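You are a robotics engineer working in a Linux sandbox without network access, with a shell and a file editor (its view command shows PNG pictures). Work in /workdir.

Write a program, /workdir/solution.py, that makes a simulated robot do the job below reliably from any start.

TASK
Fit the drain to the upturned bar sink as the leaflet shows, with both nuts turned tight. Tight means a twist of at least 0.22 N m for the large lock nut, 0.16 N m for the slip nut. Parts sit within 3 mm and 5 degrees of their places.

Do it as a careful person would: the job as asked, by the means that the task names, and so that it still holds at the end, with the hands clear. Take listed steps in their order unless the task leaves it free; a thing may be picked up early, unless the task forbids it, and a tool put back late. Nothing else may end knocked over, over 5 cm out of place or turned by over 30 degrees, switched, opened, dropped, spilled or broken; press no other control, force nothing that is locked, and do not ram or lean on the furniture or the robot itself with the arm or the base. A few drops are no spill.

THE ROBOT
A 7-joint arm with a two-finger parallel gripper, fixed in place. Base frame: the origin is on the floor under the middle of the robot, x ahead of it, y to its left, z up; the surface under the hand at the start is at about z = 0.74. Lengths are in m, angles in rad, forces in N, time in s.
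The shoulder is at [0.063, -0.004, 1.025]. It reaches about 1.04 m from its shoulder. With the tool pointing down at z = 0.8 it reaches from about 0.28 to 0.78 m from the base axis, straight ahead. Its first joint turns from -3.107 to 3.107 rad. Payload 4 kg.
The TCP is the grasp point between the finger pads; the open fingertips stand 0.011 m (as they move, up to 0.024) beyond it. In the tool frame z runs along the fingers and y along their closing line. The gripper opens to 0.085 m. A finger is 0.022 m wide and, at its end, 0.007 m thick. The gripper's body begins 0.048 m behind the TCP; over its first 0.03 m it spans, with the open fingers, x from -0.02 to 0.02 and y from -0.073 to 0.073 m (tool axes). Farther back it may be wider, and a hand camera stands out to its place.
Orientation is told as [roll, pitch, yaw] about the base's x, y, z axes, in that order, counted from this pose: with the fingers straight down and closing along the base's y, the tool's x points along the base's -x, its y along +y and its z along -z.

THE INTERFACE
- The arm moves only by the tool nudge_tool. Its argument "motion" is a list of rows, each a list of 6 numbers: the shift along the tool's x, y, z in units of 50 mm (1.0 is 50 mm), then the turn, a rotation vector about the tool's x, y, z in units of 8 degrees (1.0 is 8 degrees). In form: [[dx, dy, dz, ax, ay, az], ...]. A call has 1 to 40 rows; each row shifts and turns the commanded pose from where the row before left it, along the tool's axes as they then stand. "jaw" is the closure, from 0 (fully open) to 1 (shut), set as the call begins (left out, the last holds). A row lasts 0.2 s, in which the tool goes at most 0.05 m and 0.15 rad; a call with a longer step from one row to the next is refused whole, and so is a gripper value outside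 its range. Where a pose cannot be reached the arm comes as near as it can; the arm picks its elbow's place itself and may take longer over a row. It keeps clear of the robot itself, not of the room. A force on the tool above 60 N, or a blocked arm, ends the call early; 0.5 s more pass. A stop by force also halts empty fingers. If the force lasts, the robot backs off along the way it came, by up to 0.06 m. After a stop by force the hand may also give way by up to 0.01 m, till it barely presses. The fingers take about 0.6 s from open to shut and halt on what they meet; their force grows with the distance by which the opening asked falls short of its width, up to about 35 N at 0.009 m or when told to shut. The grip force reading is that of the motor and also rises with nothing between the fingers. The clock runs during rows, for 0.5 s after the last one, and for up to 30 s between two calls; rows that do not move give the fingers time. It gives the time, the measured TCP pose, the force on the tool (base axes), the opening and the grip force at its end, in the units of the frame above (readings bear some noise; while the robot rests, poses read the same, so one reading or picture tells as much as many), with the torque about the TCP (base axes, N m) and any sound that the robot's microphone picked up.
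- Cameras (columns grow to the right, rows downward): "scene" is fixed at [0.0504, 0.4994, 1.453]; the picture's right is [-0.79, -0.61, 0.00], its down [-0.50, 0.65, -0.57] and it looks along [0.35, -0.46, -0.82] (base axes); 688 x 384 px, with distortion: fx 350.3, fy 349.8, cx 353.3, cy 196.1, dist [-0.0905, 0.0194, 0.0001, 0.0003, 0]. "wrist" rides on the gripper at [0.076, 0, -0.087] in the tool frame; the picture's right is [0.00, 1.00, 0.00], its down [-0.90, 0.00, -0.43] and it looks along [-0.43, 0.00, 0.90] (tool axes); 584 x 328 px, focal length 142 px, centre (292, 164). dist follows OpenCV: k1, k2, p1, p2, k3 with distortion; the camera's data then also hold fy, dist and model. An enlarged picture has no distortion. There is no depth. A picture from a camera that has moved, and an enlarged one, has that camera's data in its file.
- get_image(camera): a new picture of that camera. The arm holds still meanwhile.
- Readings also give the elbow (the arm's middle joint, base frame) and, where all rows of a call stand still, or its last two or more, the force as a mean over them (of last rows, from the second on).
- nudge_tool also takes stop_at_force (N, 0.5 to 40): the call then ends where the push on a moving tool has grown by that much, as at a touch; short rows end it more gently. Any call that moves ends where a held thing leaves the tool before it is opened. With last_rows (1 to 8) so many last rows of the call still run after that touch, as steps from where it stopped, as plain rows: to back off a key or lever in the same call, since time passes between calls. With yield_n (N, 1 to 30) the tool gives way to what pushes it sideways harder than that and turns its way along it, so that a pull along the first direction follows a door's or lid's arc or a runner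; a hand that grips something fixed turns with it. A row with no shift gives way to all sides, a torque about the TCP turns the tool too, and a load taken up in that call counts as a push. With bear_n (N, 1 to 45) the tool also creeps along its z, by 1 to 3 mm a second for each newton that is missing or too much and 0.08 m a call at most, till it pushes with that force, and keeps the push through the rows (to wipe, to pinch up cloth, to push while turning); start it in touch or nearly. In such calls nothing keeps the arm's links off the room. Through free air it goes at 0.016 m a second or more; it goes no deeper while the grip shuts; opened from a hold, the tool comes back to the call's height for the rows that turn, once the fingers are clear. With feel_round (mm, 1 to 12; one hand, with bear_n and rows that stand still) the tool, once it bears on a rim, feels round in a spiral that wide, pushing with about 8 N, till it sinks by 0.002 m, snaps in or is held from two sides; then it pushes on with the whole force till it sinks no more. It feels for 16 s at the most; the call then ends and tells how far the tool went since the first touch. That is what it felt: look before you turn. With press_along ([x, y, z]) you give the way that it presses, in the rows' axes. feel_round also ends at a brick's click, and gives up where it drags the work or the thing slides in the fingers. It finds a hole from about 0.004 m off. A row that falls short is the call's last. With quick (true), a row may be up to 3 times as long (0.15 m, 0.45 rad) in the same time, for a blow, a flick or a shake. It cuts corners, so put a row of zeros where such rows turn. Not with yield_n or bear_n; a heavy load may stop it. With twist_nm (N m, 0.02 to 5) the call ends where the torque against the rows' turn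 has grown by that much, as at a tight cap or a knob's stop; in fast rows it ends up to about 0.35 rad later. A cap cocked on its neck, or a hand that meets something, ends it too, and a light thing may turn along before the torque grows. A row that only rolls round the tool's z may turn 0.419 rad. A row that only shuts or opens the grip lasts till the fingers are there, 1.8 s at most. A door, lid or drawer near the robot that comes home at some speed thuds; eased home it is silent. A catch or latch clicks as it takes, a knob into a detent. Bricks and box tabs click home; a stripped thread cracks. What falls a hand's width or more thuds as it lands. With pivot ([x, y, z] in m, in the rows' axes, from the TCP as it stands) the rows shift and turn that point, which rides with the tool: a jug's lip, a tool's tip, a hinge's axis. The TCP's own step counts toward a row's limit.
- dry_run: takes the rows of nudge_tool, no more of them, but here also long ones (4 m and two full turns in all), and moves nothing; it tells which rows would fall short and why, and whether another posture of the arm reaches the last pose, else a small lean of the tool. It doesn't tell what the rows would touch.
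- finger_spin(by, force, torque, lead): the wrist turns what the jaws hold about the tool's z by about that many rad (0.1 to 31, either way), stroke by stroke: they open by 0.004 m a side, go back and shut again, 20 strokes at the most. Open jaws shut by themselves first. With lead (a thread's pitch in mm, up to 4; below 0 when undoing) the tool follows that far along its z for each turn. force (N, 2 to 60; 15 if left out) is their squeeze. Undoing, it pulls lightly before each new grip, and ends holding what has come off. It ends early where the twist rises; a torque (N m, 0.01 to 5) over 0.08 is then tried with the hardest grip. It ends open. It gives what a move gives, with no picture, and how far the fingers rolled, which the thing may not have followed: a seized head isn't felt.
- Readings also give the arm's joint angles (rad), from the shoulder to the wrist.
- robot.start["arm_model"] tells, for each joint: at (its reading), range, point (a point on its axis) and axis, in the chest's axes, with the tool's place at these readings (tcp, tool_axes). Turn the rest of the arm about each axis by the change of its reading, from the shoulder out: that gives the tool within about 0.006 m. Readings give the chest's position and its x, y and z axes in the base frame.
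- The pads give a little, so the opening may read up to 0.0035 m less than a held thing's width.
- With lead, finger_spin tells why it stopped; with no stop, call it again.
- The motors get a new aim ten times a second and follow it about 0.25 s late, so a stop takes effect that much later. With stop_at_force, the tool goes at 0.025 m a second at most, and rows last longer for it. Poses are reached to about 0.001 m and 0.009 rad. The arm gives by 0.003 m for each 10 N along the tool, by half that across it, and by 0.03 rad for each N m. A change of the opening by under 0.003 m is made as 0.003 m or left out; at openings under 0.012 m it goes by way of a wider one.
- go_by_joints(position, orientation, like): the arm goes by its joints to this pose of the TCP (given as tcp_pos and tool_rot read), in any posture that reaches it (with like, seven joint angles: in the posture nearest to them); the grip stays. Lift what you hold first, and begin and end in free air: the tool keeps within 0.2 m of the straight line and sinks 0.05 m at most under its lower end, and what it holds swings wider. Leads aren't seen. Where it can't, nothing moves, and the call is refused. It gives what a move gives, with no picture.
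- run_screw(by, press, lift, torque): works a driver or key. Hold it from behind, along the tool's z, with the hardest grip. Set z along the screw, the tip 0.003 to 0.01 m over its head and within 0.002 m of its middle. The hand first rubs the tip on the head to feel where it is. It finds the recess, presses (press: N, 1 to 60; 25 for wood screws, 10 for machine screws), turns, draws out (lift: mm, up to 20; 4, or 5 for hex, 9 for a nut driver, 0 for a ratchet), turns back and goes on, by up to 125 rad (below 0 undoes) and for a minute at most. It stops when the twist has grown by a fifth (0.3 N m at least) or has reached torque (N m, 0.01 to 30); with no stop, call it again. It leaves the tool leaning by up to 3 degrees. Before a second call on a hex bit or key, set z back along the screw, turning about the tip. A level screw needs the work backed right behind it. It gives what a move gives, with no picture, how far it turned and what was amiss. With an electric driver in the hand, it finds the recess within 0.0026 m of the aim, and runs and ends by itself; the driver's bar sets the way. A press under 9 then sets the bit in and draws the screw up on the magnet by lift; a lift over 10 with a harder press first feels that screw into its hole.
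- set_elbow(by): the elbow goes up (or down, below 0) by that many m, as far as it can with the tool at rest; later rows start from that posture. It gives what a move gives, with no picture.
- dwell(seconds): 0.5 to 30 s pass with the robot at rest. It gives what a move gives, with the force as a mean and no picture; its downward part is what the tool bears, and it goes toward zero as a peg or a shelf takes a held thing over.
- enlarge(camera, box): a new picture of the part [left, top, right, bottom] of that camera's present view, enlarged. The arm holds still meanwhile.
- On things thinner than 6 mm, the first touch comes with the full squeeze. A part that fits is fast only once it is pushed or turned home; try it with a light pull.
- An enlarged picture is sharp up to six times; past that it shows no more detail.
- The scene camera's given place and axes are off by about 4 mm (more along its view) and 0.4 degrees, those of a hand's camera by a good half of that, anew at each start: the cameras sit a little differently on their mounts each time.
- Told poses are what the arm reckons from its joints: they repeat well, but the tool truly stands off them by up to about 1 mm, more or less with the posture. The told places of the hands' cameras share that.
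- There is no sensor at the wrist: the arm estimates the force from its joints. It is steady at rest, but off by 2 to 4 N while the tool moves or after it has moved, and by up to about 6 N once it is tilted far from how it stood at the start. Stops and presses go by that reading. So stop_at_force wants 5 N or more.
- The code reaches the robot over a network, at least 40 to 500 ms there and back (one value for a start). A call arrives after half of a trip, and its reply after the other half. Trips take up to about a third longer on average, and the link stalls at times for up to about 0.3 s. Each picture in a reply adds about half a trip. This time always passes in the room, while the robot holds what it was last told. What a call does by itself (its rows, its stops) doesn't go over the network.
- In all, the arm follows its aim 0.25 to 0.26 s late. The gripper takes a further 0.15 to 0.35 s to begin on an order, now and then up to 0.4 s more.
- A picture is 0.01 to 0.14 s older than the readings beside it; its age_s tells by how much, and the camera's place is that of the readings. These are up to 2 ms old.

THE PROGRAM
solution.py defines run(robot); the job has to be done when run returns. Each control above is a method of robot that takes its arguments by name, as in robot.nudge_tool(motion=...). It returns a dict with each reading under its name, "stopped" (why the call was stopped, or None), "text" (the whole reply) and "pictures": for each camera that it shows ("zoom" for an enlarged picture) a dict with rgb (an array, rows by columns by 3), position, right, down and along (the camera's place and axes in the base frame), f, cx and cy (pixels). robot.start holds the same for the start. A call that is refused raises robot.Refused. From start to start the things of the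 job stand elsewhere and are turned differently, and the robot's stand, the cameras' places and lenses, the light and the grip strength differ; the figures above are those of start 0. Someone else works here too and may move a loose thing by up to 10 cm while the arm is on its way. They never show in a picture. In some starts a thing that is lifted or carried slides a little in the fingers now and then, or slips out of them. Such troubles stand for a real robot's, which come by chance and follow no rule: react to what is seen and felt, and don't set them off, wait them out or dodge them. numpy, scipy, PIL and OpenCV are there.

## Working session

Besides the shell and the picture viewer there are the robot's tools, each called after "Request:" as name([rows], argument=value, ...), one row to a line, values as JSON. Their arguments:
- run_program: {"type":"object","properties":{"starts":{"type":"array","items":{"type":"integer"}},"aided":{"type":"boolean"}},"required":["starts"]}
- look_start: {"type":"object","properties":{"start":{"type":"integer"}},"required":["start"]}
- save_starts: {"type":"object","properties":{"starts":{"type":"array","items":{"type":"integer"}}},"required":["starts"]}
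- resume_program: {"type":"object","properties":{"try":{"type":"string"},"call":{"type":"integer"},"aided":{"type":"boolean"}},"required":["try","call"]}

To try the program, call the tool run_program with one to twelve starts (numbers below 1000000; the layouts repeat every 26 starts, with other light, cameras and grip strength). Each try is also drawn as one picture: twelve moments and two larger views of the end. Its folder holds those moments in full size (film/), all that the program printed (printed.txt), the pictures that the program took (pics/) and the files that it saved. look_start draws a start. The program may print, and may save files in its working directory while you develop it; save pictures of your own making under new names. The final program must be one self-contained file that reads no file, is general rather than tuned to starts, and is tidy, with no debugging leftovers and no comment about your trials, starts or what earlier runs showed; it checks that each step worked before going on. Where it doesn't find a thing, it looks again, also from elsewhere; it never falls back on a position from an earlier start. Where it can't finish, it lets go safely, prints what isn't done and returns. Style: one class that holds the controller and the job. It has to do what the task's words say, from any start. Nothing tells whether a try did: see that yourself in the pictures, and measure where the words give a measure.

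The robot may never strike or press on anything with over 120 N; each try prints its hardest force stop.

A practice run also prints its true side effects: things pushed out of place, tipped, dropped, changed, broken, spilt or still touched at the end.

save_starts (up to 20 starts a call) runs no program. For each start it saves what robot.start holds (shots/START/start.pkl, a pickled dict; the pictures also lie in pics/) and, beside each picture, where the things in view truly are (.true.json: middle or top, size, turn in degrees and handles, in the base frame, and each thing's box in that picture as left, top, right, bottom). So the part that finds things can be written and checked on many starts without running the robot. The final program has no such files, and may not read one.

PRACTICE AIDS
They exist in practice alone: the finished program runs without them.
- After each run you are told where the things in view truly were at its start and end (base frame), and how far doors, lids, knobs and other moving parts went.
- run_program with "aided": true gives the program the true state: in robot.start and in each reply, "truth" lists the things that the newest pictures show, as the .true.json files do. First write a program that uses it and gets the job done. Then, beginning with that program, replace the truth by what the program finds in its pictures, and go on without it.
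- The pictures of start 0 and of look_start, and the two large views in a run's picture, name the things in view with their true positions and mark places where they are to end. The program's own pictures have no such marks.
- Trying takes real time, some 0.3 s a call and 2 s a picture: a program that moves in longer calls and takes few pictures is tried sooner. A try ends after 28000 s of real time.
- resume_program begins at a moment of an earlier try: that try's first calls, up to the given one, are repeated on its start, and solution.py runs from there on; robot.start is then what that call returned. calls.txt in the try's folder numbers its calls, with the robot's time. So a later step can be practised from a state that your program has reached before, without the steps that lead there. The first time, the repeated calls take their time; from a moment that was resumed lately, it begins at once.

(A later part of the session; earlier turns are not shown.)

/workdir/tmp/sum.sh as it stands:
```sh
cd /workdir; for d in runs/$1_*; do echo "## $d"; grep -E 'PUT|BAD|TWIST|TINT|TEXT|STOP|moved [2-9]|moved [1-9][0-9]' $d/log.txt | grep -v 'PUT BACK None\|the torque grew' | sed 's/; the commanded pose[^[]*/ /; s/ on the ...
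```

```bash
cd /workdir; tmp/sum.sh 026
```

```text
## runs/026_start53
130   236   STOP stopped in row 13: the force [0.6051, -0.2504, 0.8869] [0.5, 0.8, 0.7] [-0.08, 0.07, 0.04] 0.0561
170   349   TWIST True .. 0.86/39/56.7 0.85/45/56.7
298   556   TWIST False .. 0.18/-3/46.8 0.18/-1/46.8
329   612   TWIST False .. 0.40/-2/47.3 0.38/2/47.3
360   666   TWIST False .. 0.30/7/47.3 0.17/6/47.3
374   692   TWIST False .. 0.69/9/48.1 0.66/6/48.1
380   705   TWIST True 0.53/23/46.4 0.66/29/46.8
## runs/026_start54
122   267   STOP stopped in row 13: the force [0.6453, 0.0997, 0.8877] [0.9, -0.5, -0.3] [0.15, 0.29, 0.02] 0.056
160   395   TWIST True .. 0.67/33/56.0 0.74/30/56.4
175   427   loc collared washer BAD 0.20 [524.1, 364.8, 768.4] d [-8.9, -9.8, 7.4] slant 3.1
175   427 PUT BACK the collared washer is no longer where it was
231   537   held [-0.7, 0.0, 28.0] [-0.0, -0.2] gap 32.0 moved 2.2
341   819   TWIST True .. 0.49/20/46.4 0.46/27/46.7
## runs/026_start56
142   260   STOP stopped in row 13: the force [0.6042, -0.3006, 0.8869] [0.6, -0.6, -0.5] [0.03, -0.07, 0.02] 0.0568
178   375   TWIST True 0.52/21/56.0 0.45/28/56.0
193   402   loc collared washer BAD 0.12 [494.6, -468.3, 754.3] d [10.1, 10.7, -6.7] slant 3.4
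193   402 PUT BACK the collared washer is no longer where it was
335   699   TWIST True .. 0.47/26/48.0 0.45/28/48.0
## runs/026_start60
 63   126   STOP stopped in row 3: the held thing left the tool [0.655, -0.2003, 0.934] [0.9, 0.0, -2.3] [-0.05, -0.03, -0.07] 0.0486
 63   126 PUT BACK stopped in row 3: the held thing left the tool [0.654, -0.2, 0.87], 'fiber': [0.655, 0.015, 0.763], 'colla': [0.572, -0.436, 0.761]
 70   139   loc rubber gasket BAD 0.22 [649.0, -201.1, 853.5] d [-6.2, -0.5, -2.5] slant 2.9
 77   156   STOP stopped in row 3: the held thing left the tool [0.6547, -0.2008, 0.9336] [-1.1, 0.9, -1.0] [-0.11, -0.16, 0.13] 0.0486
 77   156 PUT BACK stopped in row 3: the held thing left the tool [0.653, -0.2, 0.87], 'fiber': [0.655, 0.015, 0.763], 'colla': [0.572, -0.436, 0.761]
 84   170   loc rubber gasket BAD 0.31 [649.2, -200.9, 854.7] d [-6.0, -0.2, -1.3] slant 6.1
 93   188   loc rubber gasket BAD 0.28 [649.1, -201.6, 855.0] d [-6.1, -1.0, -1.0] slant 4.8
100   203   STOP stopped in row 3: the held thing left the tool [0.6548, -0.2013, 0.9341] [0.1, 1.3, -1.6] [-0.26, -0.15, -0.03] 0.0486
100   203 PUT BACK stopped in row 3: the held thing left the tool [0.653, -0.201, 0.87], 'fiber': [0.655, 0.015, 0.763], 'colla': [0.572, -0.436, 0.76
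107   216   loc rubber gasket BAD 0.30 [650.5, -201.9, 857.9] d [-4.8, -1.2, 1.9] slant 7.1
114   231   STOP stopped in row 3: the held thing left the tool [0.6541, -0.2013, 0.9335] [0.3, 0.3, -1.3] [-0.08, 0.12, -0.24] 0.0486
114   231 PUT BACK stopped in row 3: the held thing left the tool [0.653, -0.201, 0.87], 'fiber': [0.655, 0.015, 0.763], 'colla': [0.572, -0.436, 0.76
121   245   loc rubber gasket BAD 0.30 [650.9, -202.0, 859.3] d [-4.3, -1.3, 3.3] slant 7.5
130   263   loc rubber gasket BAD 0.28 [650.2, -202.1, 857.5] d [-5.1, -1.4, 1.5] slant 6.0
137   277   STOP stopped in row 3: the held thing left the tool [0.6551, -0.2011, 0.9335] [0.1, 0.6, -2.1] [-0.09, 0.08, -0.01] 0.0486
137   277 PUT BACK stopped in row 3: the held thing left the tool [0.653, -0.201, 0.87], 'fiber': [0.655, 0.015, 0.763], 'colla': [0.572, -0.436, 0.76
144   291   loc rubber gasket BAD 0.30 [650.5, -202.4, 858.5] d [-4.7, -1.7, 2.5] slant 7.6
256   481   TWIST False .. 0.03/3/57.7 0.14/4/57.7
279   563   TWIST True .. 0.46/29/56.0 0.75/39/56.3
294   591   loc collared washer BAD 0.15 [578.8, -420.9, 744.9] d [5.9, 16.3, -16.1] slant 1.3
294   591 PUT BACK the collared washer is no longer where it was
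449   905   TWIST False .. 0.33/11/46.5 0.59/16/46.5
455   917   TWIST True 0.59/20/46.5 0.52/22/46.9
## runs/026_start61
 56   128   loc rubber gasket BAD 0.30 [605.9, -150.7, 861.4] d [0.9, 0.3, 5.4] slant 4.4
119   256   loc lock nut BAD 0.15 [727.9, 50.1, 752.4] d [-12.9, 1.5, -7.6] slant 5.1
119   256 PUT BACK the lock nut is no longer where it was
151   318   STOP stopped in row 9: the force [0.6048, -0.1512, 0.8889] [-1.6, -1.1, 0.7] [0.12, -0.21, -0.05] 0.0577
189   444   TWIST True .. 0.46/30/58.0 0.56/35/58.0
345   788   TWIST True .. 0.48/27/46.5 0.79/35/46.5
## runs/026_start62
 43    98   held [-0.1, 25.0, 6.3] [-0.7, 0.0] gap 7.6 moved 11.9
 61   123   STOP stopped in row 25: the force [0.6461, 0.1996, 0.9004] [-0.9, 0.3, 3.6] [0.06, 0.1, -0.07] 0.0484
 64   126   loc rubber gasket BAD 0.24 [641.1, 201.0, 860.9] d [-4.4, 1.5, 4.9] slant 17.5
 80   154   STOP stopped in row 3: the held thing left the tool [0.6452, 0.1994, 0.9318] [0.1, 0.6, -0.8] [0.11, 0.15, -0.11] 0.0484
 80   154 PUT BACK stopped in row 3: the held thing left the tool [0.645, 0.2, 0.87], 'fiber': [0.645, -0.015, 0.763], 'colla': [0.552, 0.472, 0.761],
151   273   STOP stopped in row 8: the held thing left the tool [0.5687, 0.0173, 0.9122] [-0.2, 1.0, -1.0] [-0.03, 0.25, -0.18] 0.0481
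151   273 PUT BACK stopped in row 8: the held thing left the tool [0.645, 0.2, 0.856], 'fiber': [0.646, 0.199, 0.859], 'colla': [0.552, 0.472, 0.761],
159   285   loc lock nut BAD 0.38 [646.9, 199.3, 860.0] d [1.4, -0.2, -8.7] slant 3.4
159   285   loc lock nut BAD 0.29 [649.2, 200.0, 870.5] d [3.7, 0.5, -5.2] slant 2.8
161   288   loc lock nut BAD 0.41 [645.9, 200.4, 860.9] d [0.4, 0.9, -7.8] slant 3.9
161   288   loc lock nut BAD 0.29 [645.6, 201.5, 870.0] d [0.1, 2.0, -5.7] slant 8.1
228   452   TWIST True .. 0.46/21/58.0 0.45/30/58.0
313   583   loc slip nut BAD 0.07 [724.6, 402.5, 767.0] d [11.4, -10.3, 5.5] slant 4.2
313   583 PUT BACK the slip nut is no longer where it was
335   623   STOP stopped in row 7: the held thing left the tool [0.7426, 0.3536, 0.8838] [-0.2, 1.1, -0.9] [0.02, 0.12, -0.16] 0.0383
335   623 PUT BACK stopped in row 7: the held thing left the tool [0.645, 0.201, 0.856], 'fiber': [0.646, 0.2, 0.859], 'colla': [0.645, 0.2, 0.892], '
343   637   loc slip nut BAD 0.42 [648.5, 200.6, 887.7] d [3.1, 1.1, -5.3] slant 1.9
343   637   loc slip nut BAD 0.38 [648.5, 201.2, 894.8] d [3.1, 1.7, -5.2] slant 1.5
345   640   NO TINT slip nut
345   640   loc slip nut BAD 0.38 [646.0, 201.4, 889.5] d [0.6, 1.9, -10.5] slant 4.7
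363   671   STOP stopped in row 7: the held thing left the tool [0.7425, 0.3551, 0.8766] [-0.6, 0.5, -1.1] [-0.01, 0.06, -0.08] 0.0389
363   671 PUT BACK stopped in row 7: the held thing left the tool [0.645, 0.201, 0.856], 'fiber': [0.646, 0.2, 0.859], 'colla': [0.645, 0.2, 0.892], '
371   685   loc slip nut BAD 0.44 [648.3, 200.7, 886.4] d [2.8, 1.2, -6.6] slant 1.7
371   685   loc slip nut BAD 0.34 [648.4, 201.4, 894.0] d [2.9, 1.9, -6.0] slant 0.8
373   688   NO TINT slip nut
373   688   loc slip nut BAD 0.34 [648.4, 201.3, 898.4] d [3.0, 1.8, -1.6] slant 3.4
443   858   TWIST True .. 0.48/30/47.5 0.46/26/48.1
## runs/026_start63
 39    96   STOP stopped in row 2: the held thing left the tool [0.5172, 0.0399, 0.7898] [-0.4, 0.5, 3.7] [-0.25, -0.03, 0.05] 0.0061
 41    98   loc rubber gasket BAD 0.27 [522.0, 59.3, 780.5] d [7.1, -6.0, -4.0] slant 19.5
 41    98 PUT BACK the rubber gasket is not seen in the fingers
158   309   STOP stopped in row 12: the force [0.605, -0.15, 0.8878] [-0.2, 0.2, 2.8] [-0.14, -0.05, 0.0] 0.0564
197   436   TWIST True .. 0.98/32/56.0 1.04/29/56.4
342   684   TWIST False .. -0.01/8/46.7 0.00/5/46.7
373   740   TWIST False .. 0.10/4/47.1 0.06/3/47.1
404   796   TWIST False .. -0.14/4/46.7 0.08/5/46.7
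414   826   TWIST True 0.84/21/46.4 0.85/33/46.7
## runs/026_start66
121   220   STOP stopped in row 12: the force [0.605, -0.3001, 0.8875] [-0.7, -0.8, 1.6] [0.25, -0.12, 0.01] 0.058
174   354   TWIST True .. 0.50/19/56.0 0.48/24/56.0
338   661   TWIST False .. 0.25/7/47.5 0.08/5/47.5
365   694   TWIST False .. -0.02/11/47.3 0.04/9/47.3
372   703   TWIST True .. 0.66/20/46.7 0.68/21/46.7
## runs/026_start67
122   244   STOP stopped in row 13: the force [0.6551, -0.2004, 0.8869] [-1.6, 0.8, 1.1] [-0.09, -0.19, 0.36] 0.0577
158   367   TWIST True 0.89/19/56.3 0.99/21/56.8
303   626   TWIST False .. 0.01/2/46.7 0.10/1/46.7
330   666   TWIST False .. -0.01/4/46.7 -0.01/-1/46.7
358   722   TWIST False .. 0.24/4/47.6 0.33/7/47.6
374   753   TWIST False .. 0.46/1/48.1 0.49/0/48.1
380   771   TWIST True 0.74/18/47.6 0.60/19/47.6
## runs/026_start68
122   221   STOP stopped in row 13: the force [0.4568, -0.4566, 0.8881] [-0.5, -0.6, 1.3] [0.07, 0.04, 0.26] 0.0571
159   334   TWIST True .. 0.77/23/55.9 0.48/28/55.9
303   618   TWIST True 0.79/21/46.8 0.81/22/46.8
## runs/026_start71
206   438   STOP stopped in row 12: the force [0.6046, -0.0502, 0.8869] [0.6, 0.7, -0.3] [-0.15, 0.08, 0.12] 0.056
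246   559   TWIST True .. 0.73/24/56.0 0.70/32/56.5
327   692 PUT BACK the hand cannot get at the slip nut
398   883   TWIST True .. 0.50/31/46.7 0.53/34/47.3
## runs/026_start77
131   246   STOP stopped in row 12: the force [0.6048, 0.0489, 0.8869] [-0.9, 0.8, -0.2] [-0.08, -0.23, 0.22] 0.0575
176   369   TWIST True .. 0.76/19/55.9 0.88/21/55.9
338   680   TWIST True .. 0.83/24/46.5 0.89/23/46.7
```

```bash
cd /workdir && awk '$1>=44 && $1<=160' runs/026_start60/log.txt | grep -v 'jaws\|PUT' | cut -c1-150 | sed 's/; the commanded.*//' | head -40; echo; awk '$1>=50 && $1<=110' runs/026_start71/log.txt | grep -v 'jaws\|PUT' | cut -c1-150; echo; awk '$1>=50 && $1<=95' runs/026_start62/log.txt | grep -v 'jaws\|PUT' | cut -c1-150; for s in 53 54 56 61 63 66 67 68 77; do echo $s $(grep 'loc rubber' runs/026_start$s/log.txt | tail -n +6 | awk '{print $7, $(NF-2), $NF, "|"}'); done; ls runs/026_start60/v_0[5-9]* runs/026_start71/v_0[5-9]*
```

```text
 44   100   loc rubber gasket OK  0.70 [619.0, -151.7, 912.4] d [0.1, -0.1, 0.0] slant 0.3
 44   100   held [0.1, -25.1, 17.7] [-0.0, 0.1] gap 8.0 moved 0.1
 46   102   loc drain OK  0.85 [655.3, -200.7, 872.8] d [0.1, -0.0, 0.2] slant 0.0
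 48   104   loc rubber gasket OK  0.70 [655.6, -200.6, 905.0] d [0.2, -0.0, -0.2] slant 0.3
 48   104   held [0.3, -25.1, 17.9] [-0.0, 0.1] gap 8.0 moved 0.3
 52   109   steer err [-0.56, -0.56, 0.63] F [-0.8, 0.0, 0.3]
 56   113   loc rubber gasket OK  0.45 [651.1, -200.5, 859.5] d [-4.2, 0.1, 3.5] slant 10.6
 61   119   steer err [-0.02, 0.07, 0.02] F [0.2, 1.6, 0.4]
 62   125   feel False off [1.11, 1.2, 15.58] F [-6.3, 3.4, 21.8]
 63   126   STOP stopped in row 3: the held thing left the tool
 70   139   loc rubber gasket BAD 0.22 [649.0, -201.1, 853.5] d [-6.2, -0.5, -2.5] slant 2.9
 70   139   loc rubber gasket OK  0.76 [654.9, -200.7, 870.9] d [-0.3, 0.0, -1.1] slant 17.3
 75   149   steer err [0.08, -0.13, -0.48] F [-2.1, 0.0, -1.2]
 76   155   feel False off [1.58, -0.13, 8.64] F [0.2, 1.7, 11.0]
 77   156   STOP stopped in row 3: the held thing left the tool
 84   170   loc rubber gasket BAD 0.31 [649.2, -200.9, 854.7] d [-6.0, -0.2, -1.3] slant 6.1
 84   170   loc rubber gasket OK  0.67 [653.8, -200.7, 870.7] d [-1.4, -0.0, -1.3] slant 16.0
 89   178   steer err [0.38, -0.23, 0.32] F [-0.1, 0.6, -0.5]
 90   184   feel False off [0.31, -0.39, 6.34] F [-1.3, 2.3, 10.0]
 93   188   loc rubber gasket BAD 0.28 [649.1, -201.6, 855.0] d [-6.1, -1.0, -1.0] slant 4.8
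 93   188   loc rubber gasket OK  0.72 [653.5, -201.2, 871.8] d [-1.8, -0.5, -0.2] slant 19.3
 98   196   steer err [-0.62, -0.13, -0.08] F [0.7, 1.7, 0.1]
 99   202   feel False off [0.77, 0.44, 6.34] F [-1.8, 2.7, 9.2]
100   203   STOP stopped in row 3: the held thing left the tool
107   216   loc rubber gasket BAD 0.30 [650.5, -201.9, 857.9] d [-4.8, -1.2, 1.9] slant 7.1
107   216   loc rubber gasket OK  0.68 [653.6, -201.3, 870.6] d [-1.6, -0.6, -1.4] slant 17.3
112   224   steer err [0.28, -0.13, -0.28] F [0.5, 0.4, 1.1]
113   230   feel False off [0.42, 0.08, 6.14] F [0.0, 0.4, 10.1]
114   231   STOP stopped in row 3: the held thing left the tool
121   245   loc rubber gasket BAD 0.30 [650.9, -202.0, 859.3] d [-4.3, -1.3, 3.3] slant 7.5
121   245   loc rubber gasket OK  0.69 [653.8, -201.7, 870.6] d [-1.5, -1.0, -1.4] slant 17.2
126   253   steer err [0.08, -0.03, 0.32] F [-0.6, 1.4, 0.6]
127   259   feel False off [0.28, 0.07, 6.64] F [-1.2, 2.4, 10.9]
130   263   loc rubber gasket BAD 0.28 [650.2, -202.1, 857.5] d [-5.1, -1.4, 1.5] slant 6.0
130   263   loc rubber gasket OK  0.71 [653.5, -201.8, 871.8] d [-1.7, -1.1, -0.2] slant 18.7
135   271   steer err [0.38, 0.67, 0.22] F [-0.2, 1.1, 0.4]
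136   276   feel False off [0.46, 0.26, 5.94] F [-0.9, 3.0, 9.5]
137   277   STOP stopped in row 3: the held thing left the tool
144   291   loc rubber gasket BAD 0.30 [650.5, -202.4, 858.5] d [-4.7, -1.7, 2.5] slant 7.6
144   291   loc rubber gasket OK  0.68 [653.5, -201.9, 870.5] d [-1.8, -1.2, -1.5] slant 17.3

 52   116   steer err [0.12, 0.07, 0.09] F [-0.5, 1.3, -1.1]
 56   120   loc rubber gasket OK  0.59 [604.3, -50.9, 855.6] d [-0.1, -0.6, -0.4] slant 5.0
 61   130   steer err [0.68, 0.16, -0.48] F [0.1, 2.1, -0.6]
 62   136   feel False off [-0.18, 0.04, 0.52] F [0.5, 1.3, -0.9]
 65   142   loc rubber gasket OK  0.58 [604.2, -50.9, 855.4] d [-0.2, -0.7, -0.6] slant 4.8
 70   152   steer err [-0.02, 0.16, 0.22] F [-0.2, 0.6, 1.1]
 71   157   feel False off [0.38, 0.04, 0.22] F [2.3, 2.1, 0.9]
 74   163   loc rubber gasket OK  0.55 [604.6, -50.7, 855.6] d [0.2, -0.5, -0.4] slant 5.1
 79   173   steer err [-0.22, -0.84, 0.82] F [0.4, 0.1, -0.3]
 80   178   feel False off [0.04, 0.37, -0.18] F [-0.1, 0.9, 0.0]
 83   184   loc rubber gasket OK  0.58 [604.4, -50.8, 855.1] d [-0.0, -0.6, -0.9] slant 4.7
 88   194   steer err [-0.52, 0.76, 0.02] F [1.5, 1.5, -0.8]
 89   200   feel False off [0.25, -0.15, 0.22] F [0.8, 1.3, 0.7]
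 92   205   loc rubber gasket OK  0.57 [604.2, -50.9, 855.5] d [-0.2, -0.6, -0.5] slant 4.8
 97   215   steer err [-0.12, -0.14, -0.48] F [0.2, 0.9, -0.2]
 98   221   feel False off [0.17, -0.14, 0.22] F [-0.2, 1.0, -0.1]
104   235   loc rubber gasket OK  0.60 [604.4, -50.9, 855.4] d [-0.0, -0.6, -0.6] slant 4.8
109   245   steer err [0.08, 0.46, -0.28] F [0.8, 0.5, 0.5]
110   250   feel False off [0.51, 0.26, 0.32] F [0.8, 0.3, 1.5]

 51   106   steer err [0.01, 0.04, -0.39] F [0.1, 0.5, -1.2]
 55   110   loc rubber gasket OK  0.57 [643.3, 199.8, 862.7] d [-2.2, 0.3, 6.7] slant 17.4
 60   117   steer err [-0.26, -0.2, 0.12] F [-0.2, 0.4, -0.4]
 61   123   STOP stopped in row 25: the force on the tool changed by as much as was asked; the commanded pose now lies on the row's line, as far along
 61   123   feel True off [0.34, 0.02, 21.13] F [-0.9, 0.3, 3.6]
 64   126   loc rubber gasket BAD 0.24 [641.1, 201.0, 860.9] d [-4.4, 1.5, 4.9] slant 17.5
 64   126   loc rubber gasket OK  0.62 [645.6, 200.5, 870.7] d [0.1, 1.0, -1.3] slant 25.9
 69   132   steer err [0.04, 0.2, -0.28] F [-0.6, 1.0, 0.4]
 70   137   feel False off [1.63, -4.9, 16.0] F [-4.5, -7.5, 25.1]
 73   140   loc rubber gasket OK  0.42 [643.7, 198.9, 861.1] d [-1.8, -0.6, 5.1] slant 13.1
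 78   147   steer err [0.24, 1.0, -0.28] F [-1.5, 0.8, -0.2]
 79   153   feel False off [0.4, 0.13, 13.9] F [-4.8, -1.1, 22.0]
 80   154   STOP stopped in row 3: the held thing left the tool; the commanded pose is now the measured one [0.6452, 0.1994, 0.9318] [0.1, 0.6, -0.8] 
 87   167   loc rubber gasket OK  0.45 [645.2, 199.2, 867.3] d [-0.2, -0.3, 11.3] slant 13.4
 92   174   steer err [-0.56, 1.1, -0.18] F [0.0, -0.6, -0.8]
 93   179   feel False off [-0.13, 0.58, -0.26] F [-1.1, -0.2, 0.0]
53 0.58 0.2] 4.7 | 0.57 -0.0] 3.4 |
54 0.45 -0.7] 3.1 |
56 0.53 0.0] 6.2 | 0.54 0.1] 2.3 |
61 0.30 5.4] 4.4 | 0.67 -0.6] 23.6 | 0.53 -0.1] 4.7 | 0.51 -0.2] 2.5 |
63 0.64 -0.6] 0.3 | 0.65 0.1] 0.2 | 0.67 0.1] 0.1 | 0.52 -0.3] 4.8 | 0.50 -0.6] 3.8 |
66 0.54 0.0] 3.1 |
67 0.59 -0.5] 2.8 |
68 0.50 0.2] 2.8 |
77 0.52 0.0] 4.4 | 0.53 0.2] 1.9 |
runs/026_start60/v_056.pkl
runs/026_start60/v_070.pkl
runs/026_start60/v_084.pkl
runs/026_start60/v_093.pkl
runs/026_start71/v_056.pkl
runs/026_start71/v_065.pkl
runs/026_start71/v_074.pkl
runs/026_start71/v_083.pkl
runs/026_start71/v_092.pkl
```

```bash
cd /workdir; wc -l src/*.py; cat src/head.py src/parts.py src/moving.py
```

```text
   90 src/dev.py
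   84 src/head.py
  329 src/job.py
  103 src/moving.py
   67 src/parts.py
   78 src/room.py
  195 src/vision.py
  946 total
"""Fit the drain to the upturned bar sink: gasket, fiber ring, lock nut, washer, tailpiece, slip nut.

Every part is a solid of revolution, and is measured by fitting its edges to pictures from the
hand's camera. A part's pose is (centre, axis); the tool's is (position, axes as columns).
"""
from types import SimpleNamespace

import cv2
import numpy as np
from scipy.spatial.transform import Rotation

MM = 0.001
UP = np.array([0.0, 0.0, 1.0])


def unit(v):
    return v / np.linalg.norm(v, axis=-1, keepdims=True)


def turn(vector):
    return Rotation.from_rotvec(vector).as_matrix()


def tilt(start, end):
    """The shortest rotation that takes one unit vector to another."""
    normal = np.cross(start, end)
    sine = np.linalg.norm(normal)
    return turn(normal / max(sine, 1e-9) * np.arctan2(sine, start @ end))


def slant(axis):
    """A unit vector's angle from the vertical, in degrees."""
    return np.degrees(np.arccos(np.clip(axis[2], -1, 1)))


def leaning(degrees, count):
    """Unit vectors that lean from the vertical by these angles, each toward so many sides."""
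    return [turn(side * UP) @ turn([0, np.radians(angle), 0]) @ UP
            for angle in degrees for side in np.arange(count if angle else 1) * 2 * np.pi / count]


def wrap(angle):
    return (angle + np.pi) % (2 * np.pi) - np.pi


def grid(*axes):
    return np.stack(np.meshgrid(*axes), -1).reshape(-1, len(axes))


def span(half, step):
    count = int(round(half / step))
    return np.arange(-count, count + 1) * step


def attitude(heading, lean=0.0):
    """Tool axes with the camera's side toward the heading and the fingers leaning that way."""
    return turn(heading * UP) @ turn([0, -lean, 0]) @ np.diag([1.0, -1.0, -1.0])


def bearing(point):
    return np.arctan2(point[1] - SHOULDER[1], point[0] - SHOULDER[0])


def heading_of(R):
    """The heading of tool axes, told from the fingers' closing line."""
    return np.arctan2(R[0, 1], -R[1, 1])


def turned_part(name, profile, **traits):
    """A solid of revolution from its (radius, height) corners in mm, listed anticlockwise."""
    corners = np.array(profile, float)
    height = corners[:, 1].max()
    corners[:, 1] -= height / 2
    ahead = unit(np.roll(corners, -1, 0) - corners)
    normals = np.stack([ahead[:, 1], -ahead[:, 0]], 1)
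    outward = unit(normals + np.roll(normals, 1, 0))
    section = np.zeros((1200, 500), np.uint8)
    cv2.fillPoly(section, [np.round(corners * 10 + [0, 600]).astype(np.int32)], 1)
    rims = corners[:, 0] > 0
    return SimpleNamespace(name=name, corners=corners[rims] * MM, outward=outward[rims], section=section > 0,
                           face=corners[corners[:, 1] == height / 2, 0].mean() * MM,
                           height=height * MM, radius=corners[:, 0].max() * MM, **traits)


# The robot.
SHOULDER = np.array([0.06, 0.0, 1.025])
WRIST_TO_TCP = 0.309
WRIST_REACH = 0.725
CAMERA_AT = np.array([0.076, 0.0, -0.087])
CAMERA_AXES = np.array([[0, 1, 0], [-0.9026, 0, -0.4305], [-0.4305, 0, 0.9026]])
CAMERA_PLUMB = 0.445  # the lean at which the hand's camera looks straight down
SIGHT_STEPS = 0.3 * MM + 0.09 * np.linspace(0, 1, 48) ** 2

# Heights of the table, the board on it and the sink on that, and a height at which the hand clears them all.
TABLE = 0.74
BOARD = TABLE + 0.014
SINK = BOARD + 0.1
TRAVEL = SINK + 0.17
RAIL = 8 * MM
BOARD_HALF = np.array([0.29, 0.145])
WING = 0.225  # from the drain to the middle of either end of the board, where the parts lie
PITCH = 2 * MM
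TIGHT = 0.45  # N m: twice what the lock nut needs, as the reading is noisy
WIND_UP = 0.018  # rad: the arm gives by that much under such a twist
STROKE = 1.5  # how far the hand swings to either side as it turns a nut

# For each part, in mm: the heights above its foot at which the fingertips may end (best first), the height
# at which the pads bear, its width there, how much narrower the jaws are asked to go, and the heights above
# the sink at which its foot first meets the assembly and at which it is home. Its tint tells it from parts
# of like shape.
DRAIN = turned_part(
    "drain", [(0, 0), (23, 0), (23, 19), (21.8, 22), (19, 22.5), (19, 35), (17.8, 37), (13.4, 37), (13.4, 22), (0, 22)])
GASKET = turned_part(
    "rubber gasket",
    [(24.3, 0), (28.8, 0), (29.5, 0.7), (29.5, 3.2), (28.8, 4), (24.3, 4), (23.5, 3.1), (23.6, 0.7)],
    tips=(-4, -2, 0.7), bears=2, width=8, squeeze=2, meets=37, home=0, tint=lambda r, g, b: max(r, g, b) < 0.55)
FIBER_RING = turned_part(
    "fiber ring", [(23.8, 0), (29, 0), (29.45, 1.4), (29.35, 2), (23.5, 2), (23.6, 0.4)],
    tips=(-3, -1.5, 0.7), bears=1, width=58.8, squeeze=3, meets=22, home=4, tint=lambda r, g, b: r > 1.55 * g)
LOCK_NUT = turned_part(
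    "lock nut", [(24.5, 0), (28.6, 0), (28.5, 12), (24.5, 12), (23.5, 11), (23.5, 1)],
    tips=(2, 4, 6), bears=7, width=57, squeeze=9, meets=22, home=5.7,
    tint=lambda r, g, b: 0.4 < r < 1.55 * g and b < 0.97 * g)
WASHER = turned_part(
    "collared washer", [(10.3, 0), (12, 0), (13.1, 1.2), (13.1, 6), (18, 6), (18.55, 6.6), (18.55, 7.4), (18, 8),
                        (13.1, 8), (13.1, 12.8), (12, 14), (10.3, 14)],
    tips=(3.5, 5), bears=7, width=36.8, squeeze=9, meets=37, home=31, tint=lambda r, g, b: b > 1.2 * r)
TAILPIECE = turned_part(
    "tailpiece", [(13.4, 0), (18.4, 0), (18.5, 1.7), (16, 2), (16, 75), (13.4, 75)],
    tips=(40, 50), bears=55, width=31, squeeze=9, meets=45, home=39, tint=lambda r, g, b: 0.7 * r < b < 1.4 * r)
SLIP_NUT = turned_part(
    "slip nut", [(20.5, 0), (23.7, 0), (23.5, 14.3), (22.85, 15), (16.4, 15), (16.4, 12.5), (19.5, 12.5), (19.5, 1)],
    tips=(3.5, 5.5, 7.5), bears=9, width=47.6, squeeze=9, meets=114, home=28.5, tint=lambda r, g, b: 0.7 * r < b < 1.6 * r)
ORDER = (GASKET, FIBER_RING, LOCK_NUT, WASHER, TAILPIECE, SLIP_NUT)


class DrainFitter:
    """The controller and the job. A step that goes wrong raises RuntimeError."""

    def __init__(self, robot):
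        self.robot = robot
        self.note(robot.start)
        self.aim = self.p, self.R
        self.mount = np.zeros(6)  # the camera's shift and turn from its told place, in tool axes
        self.middle = None        # the point on the floor under the drain
        self.board_axes = None
        self.loose = {}           # name: (part, pose) for things that lie about
        self.fixtures = []        # blocks, rails and peg on the board: (centre, axis, radius, half length)
        self.fitted = []          # (part, pose) for the drain and what sits on it
        self.held = None

    # ---------------------------------------------------------------- moving

    def note(self, reply):
        self.p = np.array(reply["tcp_pos"])
        self.R = Rotation.from_euler("xyz", reply["tool_rot"]).as_matrix() @ np.diag([-1.0, 1.0, -1.0])
        self.gap = reply["grip_width"]
        self.force, self.moment = np.array(reply["force"]), np.array(reply["moment"])
        return reply

    def send(self, poses, **options):
        """Go through tool poses, one a row. Gives the reason for an early stop, or None.

        The robot rounds each row to 0.1 mm and 0.01 degrees, so the next row makes up what was lost.
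        """
        for first in range(0, len(poses), 40):
            rows, (p, R) = [], self.aim
            for next_p, next_R in poses[first:first + 40]:
                shift = np.round(R.T @ (next_p - p), 4)
                degrees = np.round(Rotation.from_matrix(R.T @ next_R).as_rotvec(degrees=True), 2)
                rows.append([*(shift / 0.05).tolist(), *(degrees / 8).tolist()])
                p, R = p + R @ shift, R @ turn(np.radians(degrees))
            stopped = self.note(self.robot.nudge_tool(motion=rows, **options))["stopped"]
            self.aim = (self.p, self.R) if stopped else (p, R)
            if stopped:
                return stopped
        return None

    @staticmethod
    def reachable(p, R):
        """The position, drawn in toward the shoulder as far as the arm's length demands."""
        wrist = p - WRIST_TO_TCP * R[:, 2] - SHOULDER
        excess = np.hypot(*wrist[:2]) - np.sqrt(max(WRIST_REACH ** 2 - wrist[2] ** 2, 0))
        return p - max(excess, 0) * unit(wrist * [1, 1, 0])

    def path(self, p, R, stride):
        """Poses that ease from the present aim to a new one, turning by way of the outward heading."""
        ends = []
        for position, axes in (self.aim, (p, R)):
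            heading = bearing(position) + wrap(heading_of(axes) - bearing(position))
            ends.append((position, heading, turn(-heading * UP) @ axes))
        (p0, h0, R0), (p1, h1, R1) = ends
        rest = Rotation.from_matrix(R0.T @ R1).as_rotvec()
        count = int(max(np.linalg.norm(p1 - p0) / stride, (abs(h1 - h0) + np.linalg.norm(rest)) / 0.085)) + 1
        poses = []
        for share in 0.5 - 0.5 * np.cos(np.arange(1, count + 1) * np.pi / count):
            axes = turn((h0 + share * (h1 - h0)) * UP) @ R0 @ turn(share * rest)
            poses.append((self.reachable(p0 + share * (p1 - p0), axes), axes))
        return poses

    def move(self, p, R=None):
        """Move through free air and come to rest."""
        poses = self.path(p, self.aim[1] if R is None else R, 0.015 if self.held else 0.028)
        stopped = self.send(poses + poses[-1:])
        if stopped or np.linalg.norm(self.p - self.aim[0]) > 5 * MM:
            self.aim = self.p, self.R
            raise RuntimeError(stopped or "the arm fell short of its aim")

    def feel(self, p, force):
        """Move slowly in a straight line. Tells whether something stood in the way."""
        return bool(self.send(self.path(p, self.aim[1], 1.5 * MM), stop_at_force=force))

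    def steer(self, p, R, point, height, steps):
        """Come down to a pose from a height above it, steering out the error of a point of the tool.

        Tells whether the way was free.
        """
        self.move(p + height * UP, R)
        bias = np.zeros(3)
        for above in np.linspace(height, 0, steps + 1)[:-1]:
            bias += 0.7 * (p + above * UP + R @ point - self.p - self.R @ point)
            if self.feel(p + (above - height / steps) * UP + bias, 10):
                return False
        return True

    def rise(self, height=TRAVEL):
        if self.aim[0][2] < height - MM:
            self.move(np.append(self.aim[0][:2], height))

    def travel(self, p, R, height=TRAVEL):
        """Go up, across and down."""
        self.rise(height)
        self.move(np.append(p[:2], max(p[2], height)), R)
        if p[2] < height:
            self.move(p, R)

    def take_posture(self, toward):
        """Stand the arm elbow up, high over the table, with the camera looking down."""
        self.rise(TRAVEL + 0.1)
        p, R = SHOULDER + turn(toward * UP) @ [0.35, 0, 0.175], attitude(toward, CAMERA_PLUMB)
        angles = Rotation.from_matrix(R @ np.diag([-1.0, 1.0, -1.0])).as_euler("xyz")
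        reply = self.note(self.robot.go_by_joints(position=p.tolist(), orientation=angles.tolist(),
                                                  like=[float(toward), 0, 0, 1.5, 0, 1.2, 0]))
        self.aim = (self.p, self.R) if reply["stopped"] else (p, R)
        self.move(p, R)

    def jaws(self, opening):
        self.send([self.aim] * 2, jaw=float(np.clip(1 - opening / 0.085, 0, 1)))

    @staticmethod
    def tip(gap):
        """How far the fingertips stand beyond the TCP at an opening."""
        return np.interp(gap / MM, [0, 20, 37, 47, 60, 70, 85], [24.3, 24, 22.8, 21.4, 19.3, 16.8, 11]) * MM
```

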